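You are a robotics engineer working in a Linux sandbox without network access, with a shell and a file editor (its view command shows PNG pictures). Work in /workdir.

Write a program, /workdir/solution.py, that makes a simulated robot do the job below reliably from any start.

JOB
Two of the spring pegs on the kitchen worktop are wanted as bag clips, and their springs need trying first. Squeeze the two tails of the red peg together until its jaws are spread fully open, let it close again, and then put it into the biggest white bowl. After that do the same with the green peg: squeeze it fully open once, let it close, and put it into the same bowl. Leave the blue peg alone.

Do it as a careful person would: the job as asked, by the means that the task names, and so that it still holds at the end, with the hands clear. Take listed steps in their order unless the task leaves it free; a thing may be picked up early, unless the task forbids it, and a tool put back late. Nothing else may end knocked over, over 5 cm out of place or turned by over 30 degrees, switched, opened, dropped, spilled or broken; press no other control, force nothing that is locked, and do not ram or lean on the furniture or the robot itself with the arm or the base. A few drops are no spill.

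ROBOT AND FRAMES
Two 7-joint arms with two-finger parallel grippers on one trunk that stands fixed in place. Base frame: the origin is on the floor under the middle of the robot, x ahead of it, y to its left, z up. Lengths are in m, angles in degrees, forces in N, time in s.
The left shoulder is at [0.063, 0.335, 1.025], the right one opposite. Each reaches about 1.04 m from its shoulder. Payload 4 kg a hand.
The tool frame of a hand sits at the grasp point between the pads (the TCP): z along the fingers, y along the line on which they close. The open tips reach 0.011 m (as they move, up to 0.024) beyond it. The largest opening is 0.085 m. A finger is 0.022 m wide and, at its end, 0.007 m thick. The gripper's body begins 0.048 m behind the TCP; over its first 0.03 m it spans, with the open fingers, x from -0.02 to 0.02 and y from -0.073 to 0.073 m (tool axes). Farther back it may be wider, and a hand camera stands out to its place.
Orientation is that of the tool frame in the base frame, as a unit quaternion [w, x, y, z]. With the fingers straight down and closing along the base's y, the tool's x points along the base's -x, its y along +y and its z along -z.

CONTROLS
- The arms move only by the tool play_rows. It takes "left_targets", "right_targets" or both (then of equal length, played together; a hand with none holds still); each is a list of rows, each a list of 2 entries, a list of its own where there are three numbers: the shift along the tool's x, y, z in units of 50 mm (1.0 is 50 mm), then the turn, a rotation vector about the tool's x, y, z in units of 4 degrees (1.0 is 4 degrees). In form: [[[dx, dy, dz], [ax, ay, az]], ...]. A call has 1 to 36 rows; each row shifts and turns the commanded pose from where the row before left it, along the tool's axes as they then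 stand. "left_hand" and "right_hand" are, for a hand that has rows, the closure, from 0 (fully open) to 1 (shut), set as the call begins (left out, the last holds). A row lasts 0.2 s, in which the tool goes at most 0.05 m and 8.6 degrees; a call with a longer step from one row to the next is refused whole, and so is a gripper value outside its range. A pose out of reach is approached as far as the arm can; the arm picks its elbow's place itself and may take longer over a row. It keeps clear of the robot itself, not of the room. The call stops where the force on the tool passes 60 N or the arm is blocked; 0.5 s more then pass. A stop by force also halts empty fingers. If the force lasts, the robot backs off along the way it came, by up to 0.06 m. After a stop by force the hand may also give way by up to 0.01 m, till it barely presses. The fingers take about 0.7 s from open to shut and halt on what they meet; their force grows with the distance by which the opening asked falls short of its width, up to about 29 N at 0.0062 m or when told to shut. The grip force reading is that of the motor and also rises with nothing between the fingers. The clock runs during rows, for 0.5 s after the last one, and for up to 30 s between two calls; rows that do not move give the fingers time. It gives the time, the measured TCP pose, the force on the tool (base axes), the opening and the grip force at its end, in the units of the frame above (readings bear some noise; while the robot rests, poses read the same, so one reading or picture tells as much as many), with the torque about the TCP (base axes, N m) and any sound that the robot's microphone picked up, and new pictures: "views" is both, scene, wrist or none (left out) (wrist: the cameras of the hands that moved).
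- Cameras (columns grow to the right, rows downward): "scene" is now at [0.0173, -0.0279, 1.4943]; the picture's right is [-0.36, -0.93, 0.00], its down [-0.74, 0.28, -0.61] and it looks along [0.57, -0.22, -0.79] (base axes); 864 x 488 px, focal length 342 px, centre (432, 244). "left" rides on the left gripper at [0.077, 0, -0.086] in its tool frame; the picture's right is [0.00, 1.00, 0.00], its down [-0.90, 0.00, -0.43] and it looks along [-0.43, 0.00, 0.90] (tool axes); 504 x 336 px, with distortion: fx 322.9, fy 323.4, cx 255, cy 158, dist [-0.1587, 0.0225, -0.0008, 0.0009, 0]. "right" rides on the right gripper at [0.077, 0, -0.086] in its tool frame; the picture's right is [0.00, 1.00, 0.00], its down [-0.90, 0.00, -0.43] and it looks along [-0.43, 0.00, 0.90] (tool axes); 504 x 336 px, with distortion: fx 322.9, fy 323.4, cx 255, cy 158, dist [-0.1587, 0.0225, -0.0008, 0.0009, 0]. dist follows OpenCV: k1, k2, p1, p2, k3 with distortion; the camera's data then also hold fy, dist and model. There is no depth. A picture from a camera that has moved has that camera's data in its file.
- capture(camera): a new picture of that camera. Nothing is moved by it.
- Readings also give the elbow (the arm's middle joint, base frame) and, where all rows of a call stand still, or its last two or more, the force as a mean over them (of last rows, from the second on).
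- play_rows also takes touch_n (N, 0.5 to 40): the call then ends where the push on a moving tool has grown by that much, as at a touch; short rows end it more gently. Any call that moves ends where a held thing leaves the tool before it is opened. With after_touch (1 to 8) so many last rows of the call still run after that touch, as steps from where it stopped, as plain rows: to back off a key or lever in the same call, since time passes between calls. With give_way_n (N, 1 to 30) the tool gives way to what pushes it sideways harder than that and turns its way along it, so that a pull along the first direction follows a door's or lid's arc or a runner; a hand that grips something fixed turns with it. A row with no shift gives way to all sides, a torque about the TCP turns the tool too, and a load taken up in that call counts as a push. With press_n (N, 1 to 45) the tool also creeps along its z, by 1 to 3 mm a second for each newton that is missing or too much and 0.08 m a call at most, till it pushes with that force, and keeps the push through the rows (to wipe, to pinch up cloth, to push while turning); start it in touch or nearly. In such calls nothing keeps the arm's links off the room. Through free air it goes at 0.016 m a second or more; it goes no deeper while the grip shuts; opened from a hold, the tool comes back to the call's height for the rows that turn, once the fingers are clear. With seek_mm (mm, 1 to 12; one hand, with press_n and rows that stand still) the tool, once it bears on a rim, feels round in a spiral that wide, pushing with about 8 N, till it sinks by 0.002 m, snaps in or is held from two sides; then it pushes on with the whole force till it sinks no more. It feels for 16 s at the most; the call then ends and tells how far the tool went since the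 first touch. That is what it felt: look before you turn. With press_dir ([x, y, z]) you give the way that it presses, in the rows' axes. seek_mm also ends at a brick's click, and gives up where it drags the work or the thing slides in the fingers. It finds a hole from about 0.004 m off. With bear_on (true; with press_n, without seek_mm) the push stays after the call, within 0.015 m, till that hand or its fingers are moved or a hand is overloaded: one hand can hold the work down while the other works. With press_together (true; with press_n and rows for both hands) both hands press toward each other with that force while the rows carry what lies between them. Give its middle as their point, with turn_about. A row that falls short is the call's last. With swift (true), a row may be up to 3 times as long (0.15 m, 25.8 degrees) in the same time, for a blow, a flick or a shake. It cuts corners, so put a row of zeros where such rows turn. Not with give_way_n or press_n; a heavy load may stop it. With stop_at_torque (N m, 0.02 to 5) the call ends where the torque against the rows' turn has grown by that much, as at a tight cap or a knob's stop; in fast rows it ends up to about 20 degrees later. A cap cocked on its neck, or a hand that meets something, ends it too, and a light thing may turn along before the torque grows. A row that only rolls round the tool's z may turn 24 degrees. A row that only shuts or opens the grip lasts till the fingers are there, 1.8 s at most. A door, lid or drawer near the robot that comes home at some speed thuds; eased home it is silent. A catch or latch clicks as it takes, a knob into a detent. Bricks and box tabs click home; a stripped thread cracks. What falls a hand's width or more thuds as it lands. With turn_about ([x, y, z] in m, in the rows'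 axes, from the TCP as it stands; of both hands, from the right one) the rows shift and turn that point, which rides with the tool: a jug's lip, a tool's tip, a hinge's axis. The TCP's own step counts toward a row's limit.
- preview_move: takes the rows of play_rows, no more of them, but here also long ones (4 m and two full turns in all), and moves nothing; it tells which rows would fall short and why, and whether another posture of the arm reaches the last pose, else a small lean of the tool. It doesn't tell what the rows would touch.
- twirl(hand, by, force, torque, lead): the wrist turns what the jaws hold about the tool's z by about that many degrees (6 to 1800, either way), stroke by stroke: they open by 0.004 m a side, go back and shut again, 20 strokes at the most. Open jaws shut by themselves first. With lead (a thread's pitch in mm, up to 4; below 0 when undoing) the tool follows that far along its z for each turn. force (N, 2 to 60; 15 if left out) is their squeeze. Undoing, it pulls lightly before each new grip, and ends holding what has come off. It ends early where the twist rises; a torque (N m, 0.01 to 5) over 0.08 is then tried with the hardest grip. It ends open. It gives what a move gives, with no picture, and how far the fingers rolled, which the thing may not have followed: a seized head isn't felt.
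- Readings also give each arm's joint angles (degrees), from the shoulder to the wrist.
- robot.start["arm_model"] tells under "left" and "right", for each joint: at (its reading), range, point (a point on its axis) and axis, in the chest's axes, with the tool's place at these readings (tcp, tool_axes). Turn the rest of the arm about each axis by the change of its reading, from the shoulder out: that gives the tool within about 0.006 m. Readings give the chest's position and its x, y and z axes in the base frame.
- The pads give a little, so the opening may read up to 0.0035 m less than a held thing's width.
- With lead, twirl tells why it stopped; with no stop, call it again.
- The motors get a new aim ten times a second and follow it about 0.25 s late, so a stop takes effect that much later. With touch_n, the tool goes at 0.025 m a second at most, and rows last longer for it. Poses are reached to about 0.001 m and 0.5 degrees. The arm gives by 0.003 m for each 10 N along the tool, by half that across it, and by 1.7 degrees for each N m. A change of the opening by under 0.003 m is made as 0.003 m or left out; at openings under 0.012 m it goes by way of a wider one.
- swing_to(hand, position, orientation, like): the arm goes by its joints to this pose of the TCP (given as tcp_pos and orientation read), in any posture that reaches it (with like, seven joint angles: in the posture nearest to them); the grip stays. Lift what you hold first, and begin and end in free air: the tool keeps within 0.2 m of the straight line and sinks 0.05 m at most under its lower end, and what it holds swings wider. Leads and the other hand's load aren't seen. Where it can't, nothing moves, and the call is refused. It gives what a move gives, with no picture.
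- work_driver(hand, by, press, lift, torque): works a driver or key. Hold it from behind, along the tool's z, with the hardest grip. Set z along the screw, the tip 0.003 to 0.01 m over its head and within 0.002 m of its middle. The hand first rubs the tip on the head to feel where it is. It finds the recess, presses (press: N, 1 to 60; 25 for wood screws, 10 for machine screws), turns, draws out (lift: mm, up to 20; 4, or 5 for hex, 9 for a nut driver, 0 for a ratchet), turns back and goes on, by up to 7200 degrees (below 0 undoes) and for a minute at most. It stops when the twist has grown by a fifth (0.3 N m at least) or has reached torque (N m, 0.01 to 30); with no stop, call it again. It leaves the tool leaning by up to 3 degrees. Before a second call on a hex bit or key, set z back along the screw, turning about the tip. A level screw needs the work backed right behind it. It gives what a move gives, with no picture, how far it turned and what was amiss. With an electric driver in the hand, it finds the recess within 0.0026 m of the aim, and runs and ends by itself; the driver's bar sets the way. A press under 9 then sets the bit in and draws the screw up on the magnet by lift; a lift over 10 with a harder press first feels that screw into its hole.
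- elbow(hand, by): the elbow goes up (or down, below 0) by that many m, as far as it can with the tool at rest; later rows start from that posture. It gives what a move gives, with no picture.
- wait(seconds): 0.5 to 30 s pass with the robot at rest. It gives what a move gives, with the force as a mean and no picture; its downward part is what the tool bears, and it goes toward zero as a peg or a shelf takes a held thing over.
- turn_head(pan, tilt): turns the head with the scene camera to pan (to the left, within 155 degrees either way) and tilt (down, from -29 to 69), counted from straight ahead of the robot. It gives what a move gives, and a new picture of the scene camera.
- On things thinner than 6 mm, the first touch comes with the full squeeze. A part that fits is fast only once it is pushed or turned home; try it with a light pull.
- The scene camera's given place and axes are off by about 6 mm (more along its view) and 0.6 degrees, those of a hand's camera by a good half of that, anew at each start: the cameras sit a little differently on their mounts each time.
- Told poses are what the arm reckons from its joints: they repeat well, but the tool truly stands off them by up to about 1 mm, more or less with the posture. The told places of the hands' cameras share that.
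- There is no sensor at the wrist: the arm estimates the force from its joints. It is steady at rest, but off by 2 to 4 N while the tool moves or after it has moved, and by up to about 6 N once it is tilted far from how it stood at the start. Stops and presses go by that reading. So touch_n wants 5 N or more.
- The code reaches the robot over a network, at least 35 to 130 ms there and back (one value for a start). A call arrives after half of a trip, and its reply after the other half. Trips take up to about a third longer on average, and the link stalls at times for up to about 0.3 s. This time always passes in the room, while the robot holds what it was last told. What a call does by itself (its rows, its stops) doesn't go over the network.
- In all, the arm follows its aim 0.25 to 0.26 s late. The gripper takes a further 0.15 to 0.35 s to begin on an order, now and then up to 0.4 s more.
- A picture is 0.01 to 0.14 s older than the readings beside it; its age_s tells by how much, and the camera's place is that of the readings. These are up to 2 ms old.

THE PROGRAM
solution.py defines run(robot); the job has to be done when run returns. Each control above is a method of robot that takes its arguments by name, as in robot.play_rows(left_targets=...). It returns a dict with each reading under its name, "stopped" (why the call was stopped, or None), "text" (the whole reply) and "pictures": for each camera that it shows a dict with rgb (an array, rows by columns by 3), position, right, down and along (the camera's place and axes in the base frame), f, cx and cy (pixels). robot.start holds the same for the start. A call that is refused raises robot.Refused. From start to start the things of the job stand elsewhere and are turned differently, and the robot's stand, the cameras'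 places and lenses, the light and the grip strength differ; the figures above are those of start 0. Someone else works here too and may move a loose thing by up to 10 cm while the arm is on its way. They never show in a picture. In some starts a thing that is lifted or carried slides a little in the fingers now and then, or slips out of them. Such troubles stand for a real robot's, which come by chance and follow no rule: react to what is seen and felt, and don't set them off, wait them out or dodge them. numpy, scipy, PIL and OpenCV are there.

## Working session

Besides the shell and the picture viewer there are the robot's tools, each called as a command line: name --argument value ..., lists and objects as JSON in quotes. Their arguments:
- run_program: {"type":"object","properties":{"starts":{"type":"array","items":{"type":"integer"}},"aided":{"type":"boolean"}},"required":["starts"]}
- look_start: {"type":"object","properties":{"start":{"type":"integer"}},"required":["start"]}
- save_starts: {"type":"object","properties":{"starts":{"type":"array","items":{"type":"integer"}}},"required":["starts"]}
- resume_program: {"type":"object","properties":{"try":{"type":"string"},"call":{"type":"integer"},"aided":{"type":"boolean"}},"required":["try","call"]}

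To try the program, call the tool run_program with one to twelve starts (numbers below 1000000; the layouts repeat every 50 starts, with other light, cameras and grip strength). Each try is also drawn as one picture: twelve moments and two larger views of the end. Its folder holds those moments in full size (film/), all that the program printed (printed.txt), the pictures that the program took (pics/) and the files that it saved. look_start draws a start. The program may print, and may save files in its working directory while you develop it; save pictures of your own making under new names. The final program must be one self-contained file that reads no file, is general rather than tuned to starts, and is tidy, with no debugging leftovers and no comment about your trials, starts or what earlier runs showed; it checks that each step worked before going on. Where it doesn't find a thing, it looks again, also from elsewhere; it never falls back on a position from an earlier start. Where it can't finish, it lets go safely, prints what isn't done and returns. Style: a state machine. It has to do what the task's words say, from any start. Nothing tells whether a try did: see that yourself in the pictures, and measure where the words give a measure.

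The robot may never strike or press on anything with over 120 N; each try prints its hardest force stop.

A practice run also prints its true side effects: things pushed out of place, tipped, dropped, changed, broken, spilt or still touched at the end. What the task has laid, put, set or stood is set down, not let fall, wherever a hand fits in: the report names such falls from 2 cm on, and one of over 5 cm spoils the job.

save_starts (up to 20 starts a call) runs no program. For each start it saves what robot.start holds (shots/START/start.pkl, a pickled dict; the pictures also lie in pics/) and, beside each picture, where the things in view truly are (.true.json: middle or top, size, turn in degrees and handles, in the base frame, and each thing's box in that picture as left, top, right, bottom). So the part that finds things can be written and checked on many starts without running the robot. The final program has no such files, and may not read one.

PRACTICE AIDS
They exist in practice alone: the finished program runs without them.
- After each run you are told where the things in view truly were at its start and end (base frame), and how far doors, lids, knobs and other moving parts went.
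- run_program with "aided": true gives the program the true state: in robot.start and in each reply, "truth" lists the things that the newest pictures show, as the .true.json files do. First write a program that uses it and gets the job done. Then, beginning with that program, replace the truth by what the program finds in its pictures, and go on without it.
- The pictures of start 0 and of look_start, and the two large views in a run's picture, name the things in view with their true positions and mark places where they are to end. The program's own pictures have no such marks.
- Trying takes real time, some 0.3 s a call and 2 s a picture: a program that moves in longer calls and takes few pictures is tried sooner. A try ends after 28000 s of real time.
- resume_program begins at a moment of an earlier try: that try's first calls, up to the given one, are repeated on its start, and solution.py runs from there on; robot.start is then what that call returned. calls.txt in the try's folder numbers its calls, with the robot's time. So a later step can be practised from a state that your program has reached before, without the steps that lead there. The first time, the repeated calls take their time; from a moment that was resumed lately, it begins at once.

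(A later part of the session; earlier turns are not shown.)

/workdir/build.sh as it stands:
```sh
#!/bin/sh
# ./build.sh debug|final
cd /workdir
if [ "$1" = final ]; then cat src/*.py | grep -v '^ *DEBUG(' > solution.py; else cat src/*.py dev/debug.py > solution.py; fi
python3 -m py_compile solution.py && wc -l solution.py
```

run_program --starts '[505,555,3131]'

```text
start 505: the program ran to its end; ended at 245 s after 129 calls; force stops 0; side effects: none; picture: runs/053_start505/film.png
truly, at the start (base frame, m): first peg lever middle [0.89, -0.133, 0.915], turned to -0.0 degrees (shut 0.0, open 24.0); clothes peg middle [0.892, -0.143, 0.915], turned -163.0 degrees; noodle bowl middle [0.671, -0.203, 0.946], turned 23.0 degrees; fifth peg lever middle [0.722, 0.145, 0.915], turned to -0.0 degrees (shut 0.0, open 24.0); clothes peg middle [0.724, 0.135, 0.915], turned -157.0 degrees; clothes peg middle [0.589, -0.036, 0.915], turned 180.0 degrees; fourth peg lever middle [0.591, -0.025, 0.915], turned to -0.0 degrees (shut 0.0, open 24.0); dipping dish middle [0.63, 0.2, 0.927], turned 180.0 degrees; dish sponge middle [0.595, 0.35, 0.925]; dipping sauce bottle lid middle [0.75, 0.2, 1.073], turned -90.0 degrees
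truly, at the end (base frame, m): noodle bowl middle [0.671, -0.203, 0.946], turned 23.0 degrees; fifth peg lever middle [0.666, -0.202, 0.93], turned to -0.0 degrees (shut 0.0, open 24.0); clothes peg middle [0.674, -0.209, 0.93], turned -121.0 degrees; dish sponge middle [0.595, 0.35, 0.925]; green scouring sponge middle [0.595, 0.53, 0.922]; mango cube middle [0.662, -0.414, 0.925], turned -171.0 degrees; mango cube middle [0.663, -0.449, 0.925], turned -176.0 degrees; mango plate middle [0.68, -0.43, 0.919], turned 171.0 degrees; mango cube middle [0.699, -0.449, 0.925], turned 180.0 degrees; mango cube middle [0.7, -0.412, 0.925], turned -169.0 degrees
truly, parts that move: first peg lever turns from 0 (shut) to 24 (open) degrees: -0 at the start, -0 to 24 on the way, -0 at the end; fifth peg lever turns from 0 (shut) to 24 (open) degrees: -0 at the start, -0 to 24 on the way, -0 at the end; fourth peg lever turns from 0 (shut) to 24 (open) degrees: -0 at the start, -0 to -0 on the way, -0 at the end; steamer switch slides from 0 (shut) to 2 (open) mm: -0 at the start, -0 to -0 on the way, -0 at the end; blender speed dial turns from 0 (shut) to 120 (open) degrees: 0 at the start, 0 to 0 on the way, 0 at the end; blender drive turns from 0 (shut) to 180 (open) degrees: -0 at the start, -0 to -0 on the way, -0 at the end

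start 555: the program ran to its end; ended at 244 s after 129 calls; force stops 0; side effects: none; picture: runs/053_start555/film.png
truly, at the start (base frame, m): first peg lever middle [0.89, -0.133, 0.915], turned to -0.0 degrees (shut 0.0, open 24.0); clothes peg middle [0.892, -0.143, 0.915], turned -163.0 degrees; noodle bowl middle [0.671, -0.203, 0.946], turned 23.0 degrees; fifth peg lever middle [0.722, 0.145, 0.915], turned to -0.0 degrees (shut 0.0, open 24.0); clothes peg middle [0.724, 0.135, 0.915], turned -157.0 degrees; clothes peg middle [0.589, -0.036, 0.915], turned 180.0 degrees; fourth peg lever middle [0.591, -0.025, 0.915], turned to -0.0 degrees (shut 0.0, open 24.0); dipping dish middle [0.63, 0.2, 0.927], turned 180.0 degrees; dish sponge middle [0.595, 0.35, 0.925]; dipping sauce bottle lid middle [0.75, 0.2, 1.073], turned -90.0 degrees
truly, at the end (base frame, m): first peg lever middle [0.667, -0.199, 0.919], turned to -0.0 degrees (shut 0.0, open 24.0); clothes peg middle [0.672, -0.208, 0.919], turned -141.0 degrees; noodle bowl middle [0.671, -0.203, 0.946], turned 23.0 degrees; fifth peg lever middle [0.672, -0.2, 0.93], turned to -0.0 degrees (shut 0.0, open 24.0); clothes peg middle [0.662, -0.204, 0.93], turned 120.0 degrees; dish sponge middle [0.595, 0.35, 0.925]; green scouring sponge middle [0.595, 0.53, 0.922]; mango cube middle [0.662, -0.414, 0.925], turned -171.0 degrees; mango cube middle [0.663, -0.449, 0.925], turned -176.0 degrees; mango plate middle [0.68, -0.43, 0.919], turned 171.0 degrees; mango cube middle [0.699, -0.449, 0.925], turned 180.0 degrees; mango cube middle [0.7, -0.412, 0.925], turned -169.0 degrees
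truly, parts that move: first peg lever turns from 0 (shut) to 24 (open) degrees: -0 at the start, -0 to 24 on the way, -0 at the end; fifth peg lever turns from 0 (shut) to 24 (open) degrees: -0 at the start, -0 to 24 on the way, -0 at the end; fourth peg lever turns from 0 (shut) to 24 (open) degrees: -0 at the start, -0 to -0 on the way, -0 at the end; steamer switch slides from 0 (shut) to 2 (open) mm: -0 at the start, -0 to -0 on the way, -0 at the end; blender speed dial turns from 0 (shut) to 120 (open) degrees: 0 at the start, 0 to 0 on the way, 0 at the end; blender drive turns from 0 (shut) to 180 (open) degrees: -0 at the start, -0 to -0 on the way, -0 at the end

start 3131: the program ran to its end; ended at 201 s after 114 calls; force stops 0; side effects: none; picture: runs/053_start3131/film.png
truly, at the start (base frame, m): first peg lever middle [0.812, 0.219, 0.915], turned to -0.0 degrees (shut 0.0, open 24.0); clothes peg middle [0.817, 0.228, 0.915], turned -21.0 degrees; noodle bowl middle [0.584, -0.099, 0.946], turned 10.0 degrees; fifth peg lever middle [0.625, 0.173, 0.915], turned to -0.0 degrees (shut 0.0, open 24.0); clothes peg middle [0.616, 0.168, 0.915], turned 129.0 degrees; clothes peg middle [0.539, 0.064, 0.915], turned 180.0 degrees; fourth peg lever middle [0.541, 0.075, 0.915], turned to -0.0 degrees (shut 0.0, open 24.0); dipping dish middle [0.58, 0.3, 0.927], turned 180.0 degrees; dish sponge middle [0.545, 0.45, 0.925]; dipping sauce bottle lid middle [0.7, 0.3, 1.073], turned -90.0 degrees; dipping sauce bottle middle [0.7, 0.3, 0.994], turned -90.0 degrees; mango cube middle [0.612, -0.313, 0.925], turned -171.0 degrees; mango cube middle [0.65, -0.312, 0.925], turned -169.0 degrees; mango plate middle [0.63, -0.33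, 0.919], turned 171.0 degrees; steamer switch middle [0.777, 0.09, 0.945], slid to -0.0 (shut 0.0, open 0.002); mango cube middle [0.613, -0.348, 0.925], turned -176.0 degrees
truly, at the end (base frame, m): first peg lever middle [0.589, -0.169, 0.919], turned to -0.0 degrees (shut 0.0, open 24.0); clothes peg middle [0.594, -0.159, 0.919], turned -19.0 degrees; noodle bowl middle [0.593, -0.164, 0.946], turned 11.0 degrees; fifth peg lever middle [0.597, -0.162, 0.93], turned to -0.0 degrees (shut 0.0, open 24.0); clothes peg middle [0.587, -0.166, 0.93], turned 119.0 degrees; dish sponge middle [0.545, 0.45, 0.925]; dipping dish middle [0.58, 0.3, 0.927], turned 180.0 degrees; green scouring sponge middle [0.545, 0.63, 0.922]; mango cube middle [0.613, -0.348, 0.925], turned -176.0 degrees; dipping sauce bottle lid middle [0.7, 0.3, 1.073], turned -90.0 degrees; mango cube middle [0.612, -0.313, 0.925], turned -171.0 degrees; mango plate middle [0.63, -0.33, 0.919], turned 171.0 degrees; mango cube middle [0.649, -0.349, 0.925], turned 180.0 degrees; mango cube middle [0.65, -0.312, 0.925], turned -169.0 degrees; dipping sauce bottle middle [0.7, 0.3, 0.994], turned -90.0 degrees
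truly, parts that move: first peg lever turns from 0 (shut) to 24 (open) degrees: -0 at the start, -0 to 24 on the way, -0 at the end; fifth peg lever turns from 0 (shut) to 24 (open) degrees: -0 at the start, -0 to 24 on the way, -0 at the end; fourth peg lever turns from 0 (shut) to 24 (open) degrees: -0 at the start, -0 to -0 on the way, -0 at the end; steamer switch slides from 0 (shut) to 2 (open) mm: -0 at the start, -0 to -0 on the way, -0 at the end; blender speed dial turns from 0 (shut) to 120 (open) degrees: 0 at the start, 0 to 0 on the way, 0 at the end; blender drive turns from 0 (shut) to 180 (open) degrees: -0 at the start, -0 to -0 on the way, -0 at the end
```

```bash
cd /workdir && ./build.sh final; python3 dev/brief.py runs/052_* runs/053_* | sed 's/ d[0-9] b([^)]*)//g' | cut -c1-200
```

```text
1404 solution.py
=== runs/052_start42 
[132s SURVEY] 
 put_aside l a34 t10 p0 r0 cl8.4 @0.58,0.14,-50 g9.9 lifted [-21, -21, 4, -21, -21, 85] aside l a34 t0 p0 r0 cl31.6 @0.64,-0.06,80 d1 
 put_in_bowl r a-11 t0 p0 r0 cl33.8 @0.65,-0.06,80 g14.1 lifted [0, 0, 40] down r a-11 t0 p0 r0 cl7.9 d0 
 squeeze l a36 t-180 p0 r0 cl34.4 @0.61,0.05,102 SQ(9.3,23.5,v0.91) 
 put_in_bowl r a-11 t0 p0 r0 cl33.8 @0.61,0.05,103 g14.1 lifted [0, 0, 40] down r a-11 t0 p0 r0 cl7.2 d8!
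=== runs/053_start3131 
[13s SURVEY] 
 put_aside l a-11 t20 p30 r0 cl11.2 @0.81,0.22,-21 g13.5 lifted [0, 0, 40] aside l a-11 t0 p30 r0 cl29.5 @0.69,0.05,-60 d1 
 squeeze l a35 t0 p10 r0 cl20.6 @0.69,0.04,-62 SQ(8.9,14.2,v0.24) 
 put_in_bowl l a-11 t0 p0 r0 cl32.7 @0.69,0.04,-62 g14.5 lifted [0, 0, 40] down l a-11 t0 p0 r0 cl8.5 down l a-11 t0 p5 r0 cl8.0 d1 
 squeeze l a36 t-180 p0 r0 cl29.7 @0.62,0.17,129 SQ(9.2,21.4,v0.87) 
 put_in_bowl l a-11 t-180 p15 r0 cl33.1 @0.62,0.17,130 g13.9 lifted [-6, 7, 38] down l a-11 t-180 p15 r0 cl9.7 d9!
=== runs/053_start505 
[14s SURVEY] 
 squeeze l a25 t150 p50 r0 cl-0.1 @0.89,-0.14,-163 SQ(9.2,13.8,v0.60) lifted [-24, 21, 2, -84, 36, 54] aside l a25 t180 p50 r0 cl20.5 @0.74,-0.04,160 d0 
 put_in_bowl r a-11 t-180 p20 r0 cl21.1 @0.75,-0.04,160 g14.0 lifted [-12, 4, 37] down r a-11 t-180 p20 r0 cl10.4 d0 
 squeeze l a34 t-180 p15 r6 cl14.7 @0.73,0.14,-156 SQ(10.0,21.4,v0.91) 
 put_aside r a-11 t-150 p40 r0 cl10.8 @0.73,0.14,-158 g14.0 lifted [-15, -20, 30] aside r a-11 t-180 p40 r0 cl25.5 @0.67,0.07,160 d1 
 put_in_bowl r a-11 t-180 p15 r0 cl33.1 @0.67,0.07,158 g14.0 lifted [-9, 3, 38] down r a-11 t-180 p15 r0 cl10.0 d9!
=== runs/053_start555 
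[14s SURVEY] 
 squeeze l a25 t150 p50 r0 cl-0.1 @0.89,-0.14,-163 SQ(8.4,14.6,v0.62) lifted [-63, 15, 54] aside l a25 t180 p50 r0 cl20.5 @0.74,-0.04,160 d1 
 put_in_bowl r a-11 t-180 p20 r0 cl21.8 @0.74,-0.04,159 g14.0 lifted [-12, 4, 37] down r a-11 t-180 p20 r0 cl9.8 d1 
 squeeze l a34 t-180 p15 r6 cl16.1 @0.72,0.14,-157 SQ(9.2,21.2,v0.91) 
 put_aside r a-11 t-150 p40 r0 cl10.8 @0.72,0.14,-157 g14.4 lifted [-15, -20, 30] aside r a-11 t-180 p40 r0 cl25.5 @0.67,0.07,160 d1 
 put_in_bowl r a-11 t-180 p15 r0 cl33.1 @0.67,0.07,158 g14.0 lifted [-9, 3, 38] down r a-11 t-180 p15 r0 cl9.7 d8!
```

```bash
cd /workdir && ./build.sh final && wc -l solution.py && grep -n "DEBUG\|open(\|imwrite\|pickle\|truth" solution.py; awk 'length>120' solution.py | head; python3 -m pyflakes solution.py 2>&1 | head; python3 -c "import ast;ast.parse(open('solution.py').read())"
```

```text
1404 solution.py
1404 solution.py
1159:        if not (SQUEEZED_WIDTH[0] < self.arm.width < SQUEEZED_WIDTH[1] and self.jaws_look_open()):
1336:    def jaws_look_open(self):
python3.13: No module named pyflakes
```

```bash
cd /workdir && sed -n 1,480p solution.py
```

```text
"""Try the springs of the red and the green peg, then put both into the biggest white bowl.

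The hand cameras survey the worktop. The pegs and the bowl are fitted with shape models, and
everything else becomes a height map by carving away the space through which bare worktop is
seen. Grasps and paths are chosen against that map. A state machine (class Job) does the steps
and checks each of them before it goes on.

A pose is an array (x, y, z, lean_x, lean_y, spin): the place of the TCP, the lean of the
fingers from straight down toward the base's x and y, and the heading of the tool's x (degrees).
"""
import contextlib
import functools
import itertools
from dataclasses import dataclass, replace

import cv2
import numpy as np
from scipy import ndimage, optimize
from scipy.spatial.transform import Rotation

WORKTOP_Z = 0.91
UP = np.array([0.0, 0.0, 1.0])
SIDE = {"left": 1, "right": -1}

# A peg is two levers, each a flat piece with this outline. Its x runs from the pivot toward the
# tails. It lies on its side, with the pivot upright, unless a fall has rolled it onto its back.
LEVER = np.array([(-0.0275, 0.0042), (0.0345, 0.0110), (0.0345, 0.0087), (0.002, 0.0), (-0.0275, 0.0)])
PEG_HEIGHT = 0.011
PEG_MIDDLE = 0.0035
FULL_SPREAD = 24.0

# Round things: the colour, radius and height of the top to look for, and the discs (radius,
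# height) that the thing fills. White vessels are measured, starting from the sizes listed.
STEAMER = ("grey", 0.112, 0.165), ((0.113, 0.175), (0.08, 0.2), (0.025, 0.22))
BOTTLE = ("yellow", 0.017, 0.169), ((0.029, 0.13), (0.02, 0.175))
VESSEL_SIZES = (0.085, 0.07), (0.042, 0.033), (0.042, 0.085), (0.06, 0.055)
BOWL_FLOOR_RADIUS, BOWL_FLOOR_HEIGHT = 0.03, 0.007
LOW_THINGS, TALL_THINGS = 0.035, 0.42

# The gripper.
FULL_OPENING = 0.085
PAD_HALF_WIDTH = 0.011
PAD_THICKNESS = 0.007
WRIST_BEHIND_TCP = 0.3095

# The left arm; the right one is its mirror image.
SHOULDER = np.array([0.06, 0.332, 1.025])
UPPER_ARM, FOREARM, WRIST_REACH = 0.4208, 0.3143, 0.726


# ---------------------------------------------------------------------------------- geometry

def heading(degrees):
    return np.array([np.cos(np.radians(degrees)), np.sin(np.radians(degrees)), 0.0])


def wrap(degrees):
    return (degrees + 180.0) % 360.0 - 180.0


def lean_rotation(lean):
    lean = np.radians(lean)
    return Rotation.from_rotvec(np.stack([lean[..., 1], -lean[..., 0], 0 * lean[..., 0]], -1))


def attitude(pose):
    """The tool's rotation at a pose, or at each of an array of poses."""
    pose = np.asarray(pose, float)
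    turns = np.stack([np.full_like(pose[..., 5], 180.0), pose[..., 5]], -1)
    return lean_rotation(pose[..., 3:5]) * Rotation.from_euler("xz", turns, degrees=True)


def to_pose(position, rotation):
    fingers = rotation.apply([0, 0, 1])
    angle = np.degrees(np.arccos(np.clip(-fingers[..., 2:], -1, 1)))
    lean = angle * fingers[..., :2] / (np.linalg.norm(fingers[..., :2], axis=-1, keepdims=True) + 1e-12)
    x_axis = lean_rotation(lean).inv().apply(rotation.apply([1, 0, 0]))
    spin = np.degrees(np.arctan2(x_axis[..., 1:2], x_axis[..., :1]))
    return np.concatenate([position, lean, spin], -1)


def measured_pose(reply, hand):
    w, x, y, z = reply[hand + "_orientation"]
    return to_pose(np.array(reply[hand + "_tcp_pos"], float), Rotation.from_quat([x, y, z, w]))


def tip_reach(opening):
    """How far the fingertips stand beyond the TCP; they swing forward as they close."""
    return np.sqrt(0.0575 ** 2 - (opening / 2 - 0.0057) ** 2) - 0.033


@functools.cache
def hand_balls(opening):
    """The hand and wrist as balls (x, y, z, radius) in the tool's frame."""
    tip, half = tip_reach(opening), opening / 2
    balls = []
    for side in (-1, 1):
        for x in (-0.0075, 0.0, 0.0075):
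            balls += [(x, side * (half + 0.0035), tip - back, 0.004) for back in (0.0035, 0.012, 0.022, 0.032)]
            balls += [(0.8 * x, side * (half + 0.0095), tip - back, 0.005) for back in (0.011, 0.021, 0.031)]
        for x in (-0.008, 0.008):
            balls += [(x, side * (half + 0.010), tip - 0.045, 0.012), (x, side * (half / 2 + 0.015), -0.045, 0.012)]
        for part in np.linspace(0, 1, 4):
            balls.append((0, side * ((half + 0.022) * (1 - part) + 0.054 * part),
                          (tip - 0.048) * (1 - part) - 0.066 * part, 0.013))
        balls.append((0, side * 0.022, -0.075, 0.024))
    balls += [(0, 0, z, 0.040) for z in (-0.115, -0.14, -0.17, -0.20, -0.23)]
    balls += [(0, 0, -0.27, 0.055), (0, 0, -WRIST_BEHIND_TCP, 0.062)]
    balls += [(0.078, 0, -0.097, 0.022), (0.05, 0, -0.11, 0.012)]
    balls += [(0.056, y, -0.149, 0.022) for y in (-0.03, 0.0, 0.03)]
    balls += [(-0.046, y, z, 0.013) for y in (-0.008, 0.008) for z in (-0.091, -0.110)]
    return np.array(balls)


# ------------------------------------------------------------------------------------ vision

def sample(image, pixels, outside=0.0):
    """Bilinear values of an image at an array of (column, row)."""
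    where = np.moveaxis(pixels[..., ::-1], -1, 0)
    return ndimage.map_coordinates(image, where, order=1, cval=outside)


def disc(radius):
    return cv2.getStructuringElement(cv2.MORPH_ELLIPSE, (2 * radius + 1,) * 2)


def ramp(values, low, high):
    return np.clip((values - low) / (high - low), 0, 1)


class View:
    """A picture with its geometry, and with its colours sorted out against the worktop's wood."""

    def __init__(self, reply, camera, mount_error=(0, 0, 0)):
        picture = reply["pictures"][camera]
        self.camera = camera
        self.rgb = np.asarray(picture["rgb"])
        self.shape = self.rgb.shape[:2]
        self.position = np.array(picture["position"], float)
        self.axes = np.array([picture["right"], picture["down"], picture["along"]], float)
        self.focal = np.array([picture["f"], picture.get("fy", picture["f"])])
        self.centre = np.array([picture["cx"], picture["cy"]]) - 0.5
        self.distortion = np.array(picture.get("dist", np.zeros(5)), float)
        self.unhidden = np.ones(self.shape, np.uint8)
        if camera in SIDE:
            pose = measured_pose(reply, camera)
            self.tcp, self.tool, self.opening = pose[:3], attitude(pose), reply[camera + "_width"]
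            self.position += self.tool.apply(mount_error)
            self._hide_fingers()
        self._sort_colours()

    def _hide_fingers(self):
        half, tip = self.opening / 2, tip_reach(self.opening)
        for side in (-1, 1):
            for box in (((-0.012, 0.012), (half - 0.001, half + 0.008), (tip + 0.001, tip - 0.04)),
                        ((-0.012, 0.012), (half, half + 0.015), (tip - 0.005, tip - 0.04)),
                        ((-0.02, 0.02), (half - 0.002, half + 0.036), (tip - 0.034, tip - 0.06)),
                        ((-0.015, 0.015), (half + 0.02, 0.075), (tip - 0.046, -0.07))):
                corners = np.array(list(itertools.product(*box))) * (1, side, 1)
                outline = cv2.convexHull(np.int32(self.project(self.from_tool(corners))))
                cv2.fillConvexPoly(self.unhidden, outline, 0)

    def _sort_colours(self):
        log = np.log(cv2.GaussianBlur(self.rgb.astype(np.float32), (0, 0), 0.8) + 8)
        light = log.mean(2)
        warmth = log[..., 0] - log[..., 2]
        tint = (log[..., 0] + log[..., 2]) / 2 - log[..., 1]
        brown = (warmth > 0.38) & (warmth < 1.1) & (abs(tint + 0.05) < 0.12) & (light > 3.9) & (self.unhidden > 0)
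        wood = [np.median(a[brown]) for a in (light, warmth, tint)] if brown.mean() > 0.02 else (4.8, 0.58, -0.05)
        light, warmth, tint = light - wood[0], warmth - wood[1], tint - wood[2]
        shade_free = warmth + 0.25 * np.maximum(light, -0.2)
        bare = (shade_free > -0.15) & (shade_free < 0.3) & (abs(tint) < 0.06) & (light > -1.3)
        bare = cv2.morphologyEx(np.uint8(bare), cv2.MORPH_CLOSE, disc(1)) & self.unhidden
        self.wood = cv2.morphologyEx(bare, cv2.MORPH_OPEN, disc(6))
        steps = [ndimage.gaussian_filter(warmth, 1.0, order=order) for order in ((0, 1), (1, 0))]
        self.outlines = np.uint8(np.hypot(*steps) > 0.06)
        redness, blueness = warmth / 2 + tint, tint - warmth / 2
        pink = ramp(tint, 0.09, 0.2) * (warmth > -0.45) * (light > -0.15)
        pale_green = ramp(-tint, 0.04, 0.13) * (warmth < -0.25) * (light > -0.15) * (blueness < 0.2)
        self.colour = {"red": np.maximum(ramp(redness, 0.2, 0.7) * (tint > 0.1), pink),
                       "green": np.maximum(ramp(-redness, 0.3, 0.8) * (tint < -0.1) * (blueness < 0.15), pale_green),
                       "teal": ramp(-redness, 0.3, 0.8) * (tint < -0.1) * (blueness >= 0.15),
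                       "blue": ramp(blueness, 0.42, 0.8) * (tint > -0.2),
                       "yellow": ramp(-blueness, 0.25, 0.55) * (abs(redness - 0.15) < 0.35) * (light > -0.6),
                       "white": ramp(-warmth, 0.17, 0.33) * (light > -0.35) * (abs(tint) < 0.15) * (warmth > -0.95),
                       "grey": ramp(-warmth, 0.2, 0.4) * (abs(tint) < 0.15) * (warmth > -0.95)}

    def project(self, points):
        """Pixels of base-frame points; points far out of view land outside the picture."""
        local = (points - self.position) @ self.axes.T
        depth = np.maximum(local[..., 2], 1e-3)
        x, y = np.clip(local[..., 0] / depth, -1.3, 1.3), np.clip(local[..., 1] / depth, -1.0, 1.0)
        k1, k2, p1, p2, k3 = self.distortion
        r2 = x * x + y * y
        scale = 1 + r2 * (k1 + r2 * (k2 + r2 * k3))
        bent = np.stack([x * scale + 2 * p1 * x * y + p2 * (r2 + 2 * x * x),
                         y * scale + 2 * p2 * x * y + p1 * (r2 + 2 * y * y)], -1)
        return bent * self.focal + self.centre

    def on_level(self, pixels, z):
        """Where the rays through these pixels meet the level z."""
        flat = ((np.asarray(pixels, float) - self.centre) / self.focal).reshape(-1, 1, 2)
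        flat = cv2.undistortPointsIter(flat, np.eye(3), self.distortion, None, None,
                                       (cv2.TERM_CRITERIA_COUNT, 15, 0))[:, 0]
        rays = np.c_[flat, np.ones(len(flat))] @ self.axes
        points = self.position + rays * ((z - self.position[2]) / np.minimum(rays[:, 2:], -0.05))
        return points.reshape(np.shape(pixels)[:-1] + (3,))

    def lookup(self, image, points):
        """The image's values where these points show; 0 for those outside the picture."""
        column, row = np.moveaxis(np.rint(self.project(points)).astype(int), -1, 0)
        inside = (column >= 0) & (column < self.shape[1]) & (row >= 0) & (row < self.shape[0])
        return image[row * inside, column * inside] * inside

    def from_tool(self, points):
        return self.tcp + self.tool.apply(points)


def mount_error(views):
    """The shift of a hand camera on its mount (tool axes), from the outline of the open pads."""
    view = views[0]
    light = np.mean([np.log(v.rgb.mean(2) + 20.0) for v in views], 0)
    half, tip = view.opening / 2, tip_reach(view.opening) - 0.001
    far, near, steps = -0.0106, 0.0086, np.linspace(0.1, 0.9, 14)[:, None]
    edges = []
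    for side in (-1, 1):
        corners = np.array([(far, half, tip - 0.03), (far, half, tip), (near, half, tip),
                            (near, half + 0.006, tip)]) * (1, side, 1)
        for a, b in zip(corners, corners[1:]):
            edges.append(view.from_tool((a + steps * (b - a))[::side]))
    edges = np.array(edges)

    def contrast(shift, blur):
        pixels = view.project(edges - view.tool.apply(shift)[..., None, None, :])
        along = pixels[..., -1:, :] - pixels[..., :1, :]
        outward = along[..., ::-1] * (-1, 1) / np.linalg.norm(along, axis=-1, keepdims=True)
        return (sample(light, pixels + blur * outward) - sample(light, pixels - blur * outward)).mean((-1, -2))

    best = np.zeros(3)
    for span, blur in ((0.012, 3.0), (0.003, 1.5), (0.001, 1.0)):
        shifts = best + np.array(list(itertools.product(np.linspace(-span, span, 13), repeat=3)))
        best = shifts[np.argmax(-contrast(shifts, blur))]
    return best


@dataclass
class Peg:
    """A peg: its pivot, the heading of its tails, its jaws' angle and how well it fits the pictures."""
    pivot: np.ndarray
    yaw: float
    on_back: bool = False
    spread: float = 0.0
    fit: float = 1.0

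    def place(self, points):
        """Base-frame places of points (x, y, height) given in the peg's frame."""
        cos, sin, _ = heading(self.yaw)
        return points @ np.array([[cos, sin, 0], [-sin, cos, 0], [0, 0, 1]]) + (*self.pivot, WORKTOP_Z)

    def levers(self):
        """The corners of its two levers."""
        cos, sin, _ = heading(self.spread / 2)
        x, y = np.tile(LEVER @ [[cos, -sin], [sin, cos]], (2, 1)).T
        x, y, z = np.array([x, x]), np.array([y, -y]), np.repeat([[0.002, PEG_HEIGHT]] * 2, len(LEVER), 1)
        if self.on_back:
            y, z = z - 0.0065, y + np.interp(x, *LEVER[:2].T)
        return self.place(np.stack([x, y, z], -1))

    def shift_from(self, other):
        """The farthest that any part of it lies from where the other has it."""
        return np.linalg.norm(self.levers() - other.levers(), axis=-1).max()


class PegPatch:
    """A view's colour round one place, laid flat on the level of a peg's top."""
    CELL, SIZE, Z = 0.0005, 200, WORKTOP_Z + PEG_HEIGHT

    def __init__(self, view, colour, centre, in_sight=None):
        self.camera, self.origin = view.position, np.asarray(centre[:2]) - self.CELL * self.SIZE / 2
        steps = np.arange(self.SIZE) * self.CELL
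        x, y = np.meshgrid(self.origin[0] + steps, self.origin[1] + steps)
        points = np.stack([x, y, np.full_like(x, self.Z)], -1)
        pixels = np.float32(view.project(points))
        self.valid = np.float32(cv2.remap(view.unhidden, pixels, None, cv2.INTER_NEAREST))
        if in_sight is not None:
            self.valid *= in_sight[cell_of(points)]
        self.seen = cv2.remap(np.float32(view.colour[colour]), pixels, None, cv2.INTER_LINEAR) * self.valid

    def draw(self, peg):
        """The peg's silhouette in this patch."""
        rays = peg.levers() - self.camera
        flat = self.camera[:2] + rays[..., :2] * (self.Z - self.camera[2]) / rays[..., 2:]
        image = np.zeros((self.SIZE, self.SIZE), np.uint8)
        for corners in np.int32((flat - self.origin) / self.CELL * 16):
            cv2.fillConvexPoly(image, cv2.convexHull(corners), 255, cv2.LINE_8, 4)
        return cv2.GaussianBlur(np.float32(image) / 255, (0, 0), 1.5)

    def compare(self, peg):
        """How alike the picture and the drawn peg are (0 to 1), and what part of the peg is in view."""
        whole = self.draw(peg)
        drawn, nearby = whole * self.valid, self.seen * (cv2.blur(whole, (25, 25)) > 1e-3)
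        alike = (drawn * nearby).sum() / np.sqrt((drawn ** 2).sum() * (nearby ** 2).sum() + 1.0)
        return float(alike), float(drawn.sum() / (whole.sum() + 1.0))


def fit_peg(patch, guess, free=3):
    """Fit a peg's place and heading (free=3), or the spread of its jaws too (free=4)."""
    def moved(change):
        change = np.r_[change, np.zeros(4 - free)]
        return replace(guess, pivot=guess.pivot + change[:2] / 1000, yaw=wrap(guess.yaw + change[2]),
                       spread=guess.spread + change[3])

    best = optimize.minimize(
        lambda p: -patch.compare(moved(p))[0], np.zeros(free), method="Nelder-Mead",
        options={"initial_simplex": np.r_[np.zeros((1, free)), np.diag([2.0, 2.0, 4.0, 6.0][:free])],
                 "xatol": 0.15, "fatol": 2e-3})
    return replace(moved(best.x), fit=-best.fun)


def amid_teal(view, peg):
    """Whether there is teal on both sides of it: a stain on a teal plate can look like a green peg."""
    sides = peg.place([[(x, y, PEG_HEIGHT / 2) for x in np.linspace(-0.035, 0.04, 8)] for y in (-0.02, 0.02)])
    return view.lookup(view.colour["teal"], sides).mean(1).min() > 0.15


def pegs_in(view, colour):
    """Pegs of this colour that show whole in one view, the best first."""
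    mask = cv2.morphologyEx(np.uint8(view.colour[colour] > 0.4) & view.unhidden, cv2.MORPH_CLOSE, disc(3))
    count, labels, stats, _ = cv2.connectedComponentsWithStats(mask)
    found = []
    for label in range(1, count):
        if not 25 < stats[label, cv2.CC_STAT_AREA] < 12000:
            continue
        points = view.on_level(np.argwhere(labels == label)[:, ::-1], WORKTOP_Z + 0.008)[:, :2]
        middle = points.mean(0)
        axes = np.linalg.svd(points - middle, full_matrices=False)[2]
        length, width = np.ptp((points - middle) @ axes.T, axis=0)
        if not (0.048 < length < 0.085 and width < 0.036):
            continue
        patch = PegPatch(view, colour, middle)
        yaw = np.degrees(np.arctan2(axes[0, 1], axes[0, 0]))
        guesses = [Peg(middle, yaw + turn, on_back) for turn in (0, 180) for on_back in (False, True)]
        peg = max((fit_peg(patch, guess) for guess in guesses), key=lambda p: p.fit)
        if peg.fit > 0.75 and patch.compare(peg)[1] > 0.8 and not amid_teal(view, peg):
            found.append(peg)
    return sorted(found, key=lambda p: -p.fit)


def find_peg(views, colour):
    """The peg of this colour that the views agree on best, or None."""
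    found = [peg for view in views for peg in pegs_in(view, colour)]
    best, most = None, 1.2
    while found:
        first = max(found, key=lambda p: p.fit)
        alike = [p for p in found if p.shift_from(first) < 0.01]
        found = [p for p in found if p.shift_from(first) >= 0.01]
        peg = replace(first, pivot=np.median([p.pivot for p in alike], 0),
                      yaw=first.yaw + np.median([wrap(p.yaw - first.yaw) for p in alike]))
        scores = np.array([PegPatch(view, colour, peg.pivot).compare(peg)[0] for view in views])
        support = ramp(scores, 0.55, 1.0).sum()
        if support > most:
            best, most = replace(peg, fit=support), support
    return best


def refind_peg(view, colour, peg, in_sight):
    """The peg as a closer view shows it: as it was if it is hidden, None if it is gone."""
    patch = PegPatch(view, colour, peg.pivot, in_sight)
    if patch.compare(peg)[1] < 0.5:
        return peg
    peg = fit_peg(patch, peg)
    better = [p for p in pegs_in(view, colour) if p.fit > max(peg.fit + 0.02, 0.85)] if peg.fit < 0.92 else []
    return better[0] if better else peg if peg.fit > 0.8 else None


# ------------------------------------------------------------------------------------- the map

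CELL = 0.0025
GRID_X, GRID_Y = np.arange(0.36, 1.08, CELL), np.arange(-0.52, 0.56, CELL)
GRID = np.stack(np.meshgrid(GRID_X, GRID_Y, indexing="ij"), -1)


def level(height):
    """The map's cells as points at this height over the worktop."""
    return np.dstack([GRID, np.full(GRID.shape[:2], WORKTOP_Z + height)])


def distances(point):
    """The distance of each of the map's cells from a point."""
    return np.linalg.norm(GRID - point, axis=-1)


def cell_of(points):
    """The index of the map's cell under each point."""
    cell = np.clip(np.rint((points[..., :2] - GRID[0, 0]) / CELL).astype(int), 0, np.array(GRID.shape[:2]) - 1)
    return cell[..., 0], cell[..., 1]


def share_of(views, colour, height):
    """For each cell at this height, the share of the views that show the colour there."""
    points = level(height)
    shown = sum(v.lookup(v.colour[colour] * v.unhidden, points) for v in views)
    return shown / (sum(v.lookup(v.unhidden, points).astype(float) for v in views) + 0.7)


@dataclass
class Rim:
    """A level circle: the rim of a bowl or the edge of a lid."""
    centre: np.ndarray
    radius: float
    height: float
    fit: float = 0.0

    def ring(self, outward=0.0):
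        angles = np.linspace(0, 2 * np.pi, 60, endpoint=False)
        circle = np.c_[np.cos(angles), np.sin(angles)] * (self.radius + outward)
        return np.c_[circle + self.centre, np.full(60, WORKTOP_Z + self.height)]

    def radii(self):
        return distances(self.centre)


def rim_contrast(views, colour, rim, gap):
    """How much more of the colour there is just inside a rim than just outside, where it shows."""
    total = count = 0.0
    rings = np.array([rim.ring(-gap), rim.ring(gap)])
    for view in views:
        pixels = view.project(rings)
        shows = sample(view.unhidden, pixels).min(0)
        inner, outer = sample(view.colour[colour], pixels)
        total += shows @ (inner - outer)
        count += shows.sum()
    return total / (count + 5)


def fit_rim(views, colour, guess, free=4):
    """Fit a rim's middle (free=2), or its middle, radius and height (free=4)."""
    def moved(change):
        change = np.r_[change, np.zeros(4 - free)]
        return Rim(rim.centre + change[:2], rim.radius + change[2], rim.height + change[3])

    rim = guess
    views = [v for v in views if v.lookup(v.unhidden, guess.ring()).any()]
    for gap in (0.007, 0.003):
        best = optimize.minimize(
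            lambda p: -rim_contrast(views, colour, moved(p), gap), np.zeros(free), method="Nelder-Mead",
            options={"initial_simplex": np.r_[np.zeros((1, free)), np.eye(free) * gap * 1.5],
                     "xatol": 4e-4, "fatol": 2e-3})
        rim = moved(best.x)
    rim.fit = -best.fun
    return rim


def find_rim(views, colour, radius, height, where, free=2):
    """The round top of this colour and about this size that fits best, with its middle in where."""
    inner, outer = np.pad(disc(round(radius / CELL)), 5), disc(round(radius / CELL) + 5)
    kernel = inner / inner.sum() - 0.5 * (outer > inner) / (outer > inner).sum()
    match = cv2.filter2D(share_of(views, colour, height), -1, kernel) * where
    return fit_rim(views, colour, Rim(GRID[np.unravel_index(match.argmax(), match.shape)], radius, height), free)


def find_white_vessels(views, where):
    """The white bowls and cups, the biggest first."""
    vessels = []
    for radius, height in VESSEL_SIZES:
        rim = find_rim(views, "white", radius, height, where, free=4)
        if rim.fit > 0.3 and 0.015 < rim.height < 0.12 and 0.03 < rim.radius < 0.11:
            vessels.append(rim)
            where = where & (rim.radii() > rim.radius + 0.03)
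    return sorted(vessels, key=lambda rim: -rim.radius)


def find_worktop(views):
    """The cells of the worktop: the hull of those where wood is seen."""
    wood = sum(v.lookup(v.wood, level(0)).astype(int) for v in views) > 0
    labels = ndimage.label(wood)[0]
    cells = np.argwhere(labels == np.bincount(labels[wood]).argmax())
    hull = cv2.fillConvexPoly(np.zeros(wood.shape, np.uint8), cv2.convexHull(np.int32(cells[:, ::-1])), 1)
    return cv2.erode(hull, disc(3)) > 0
```

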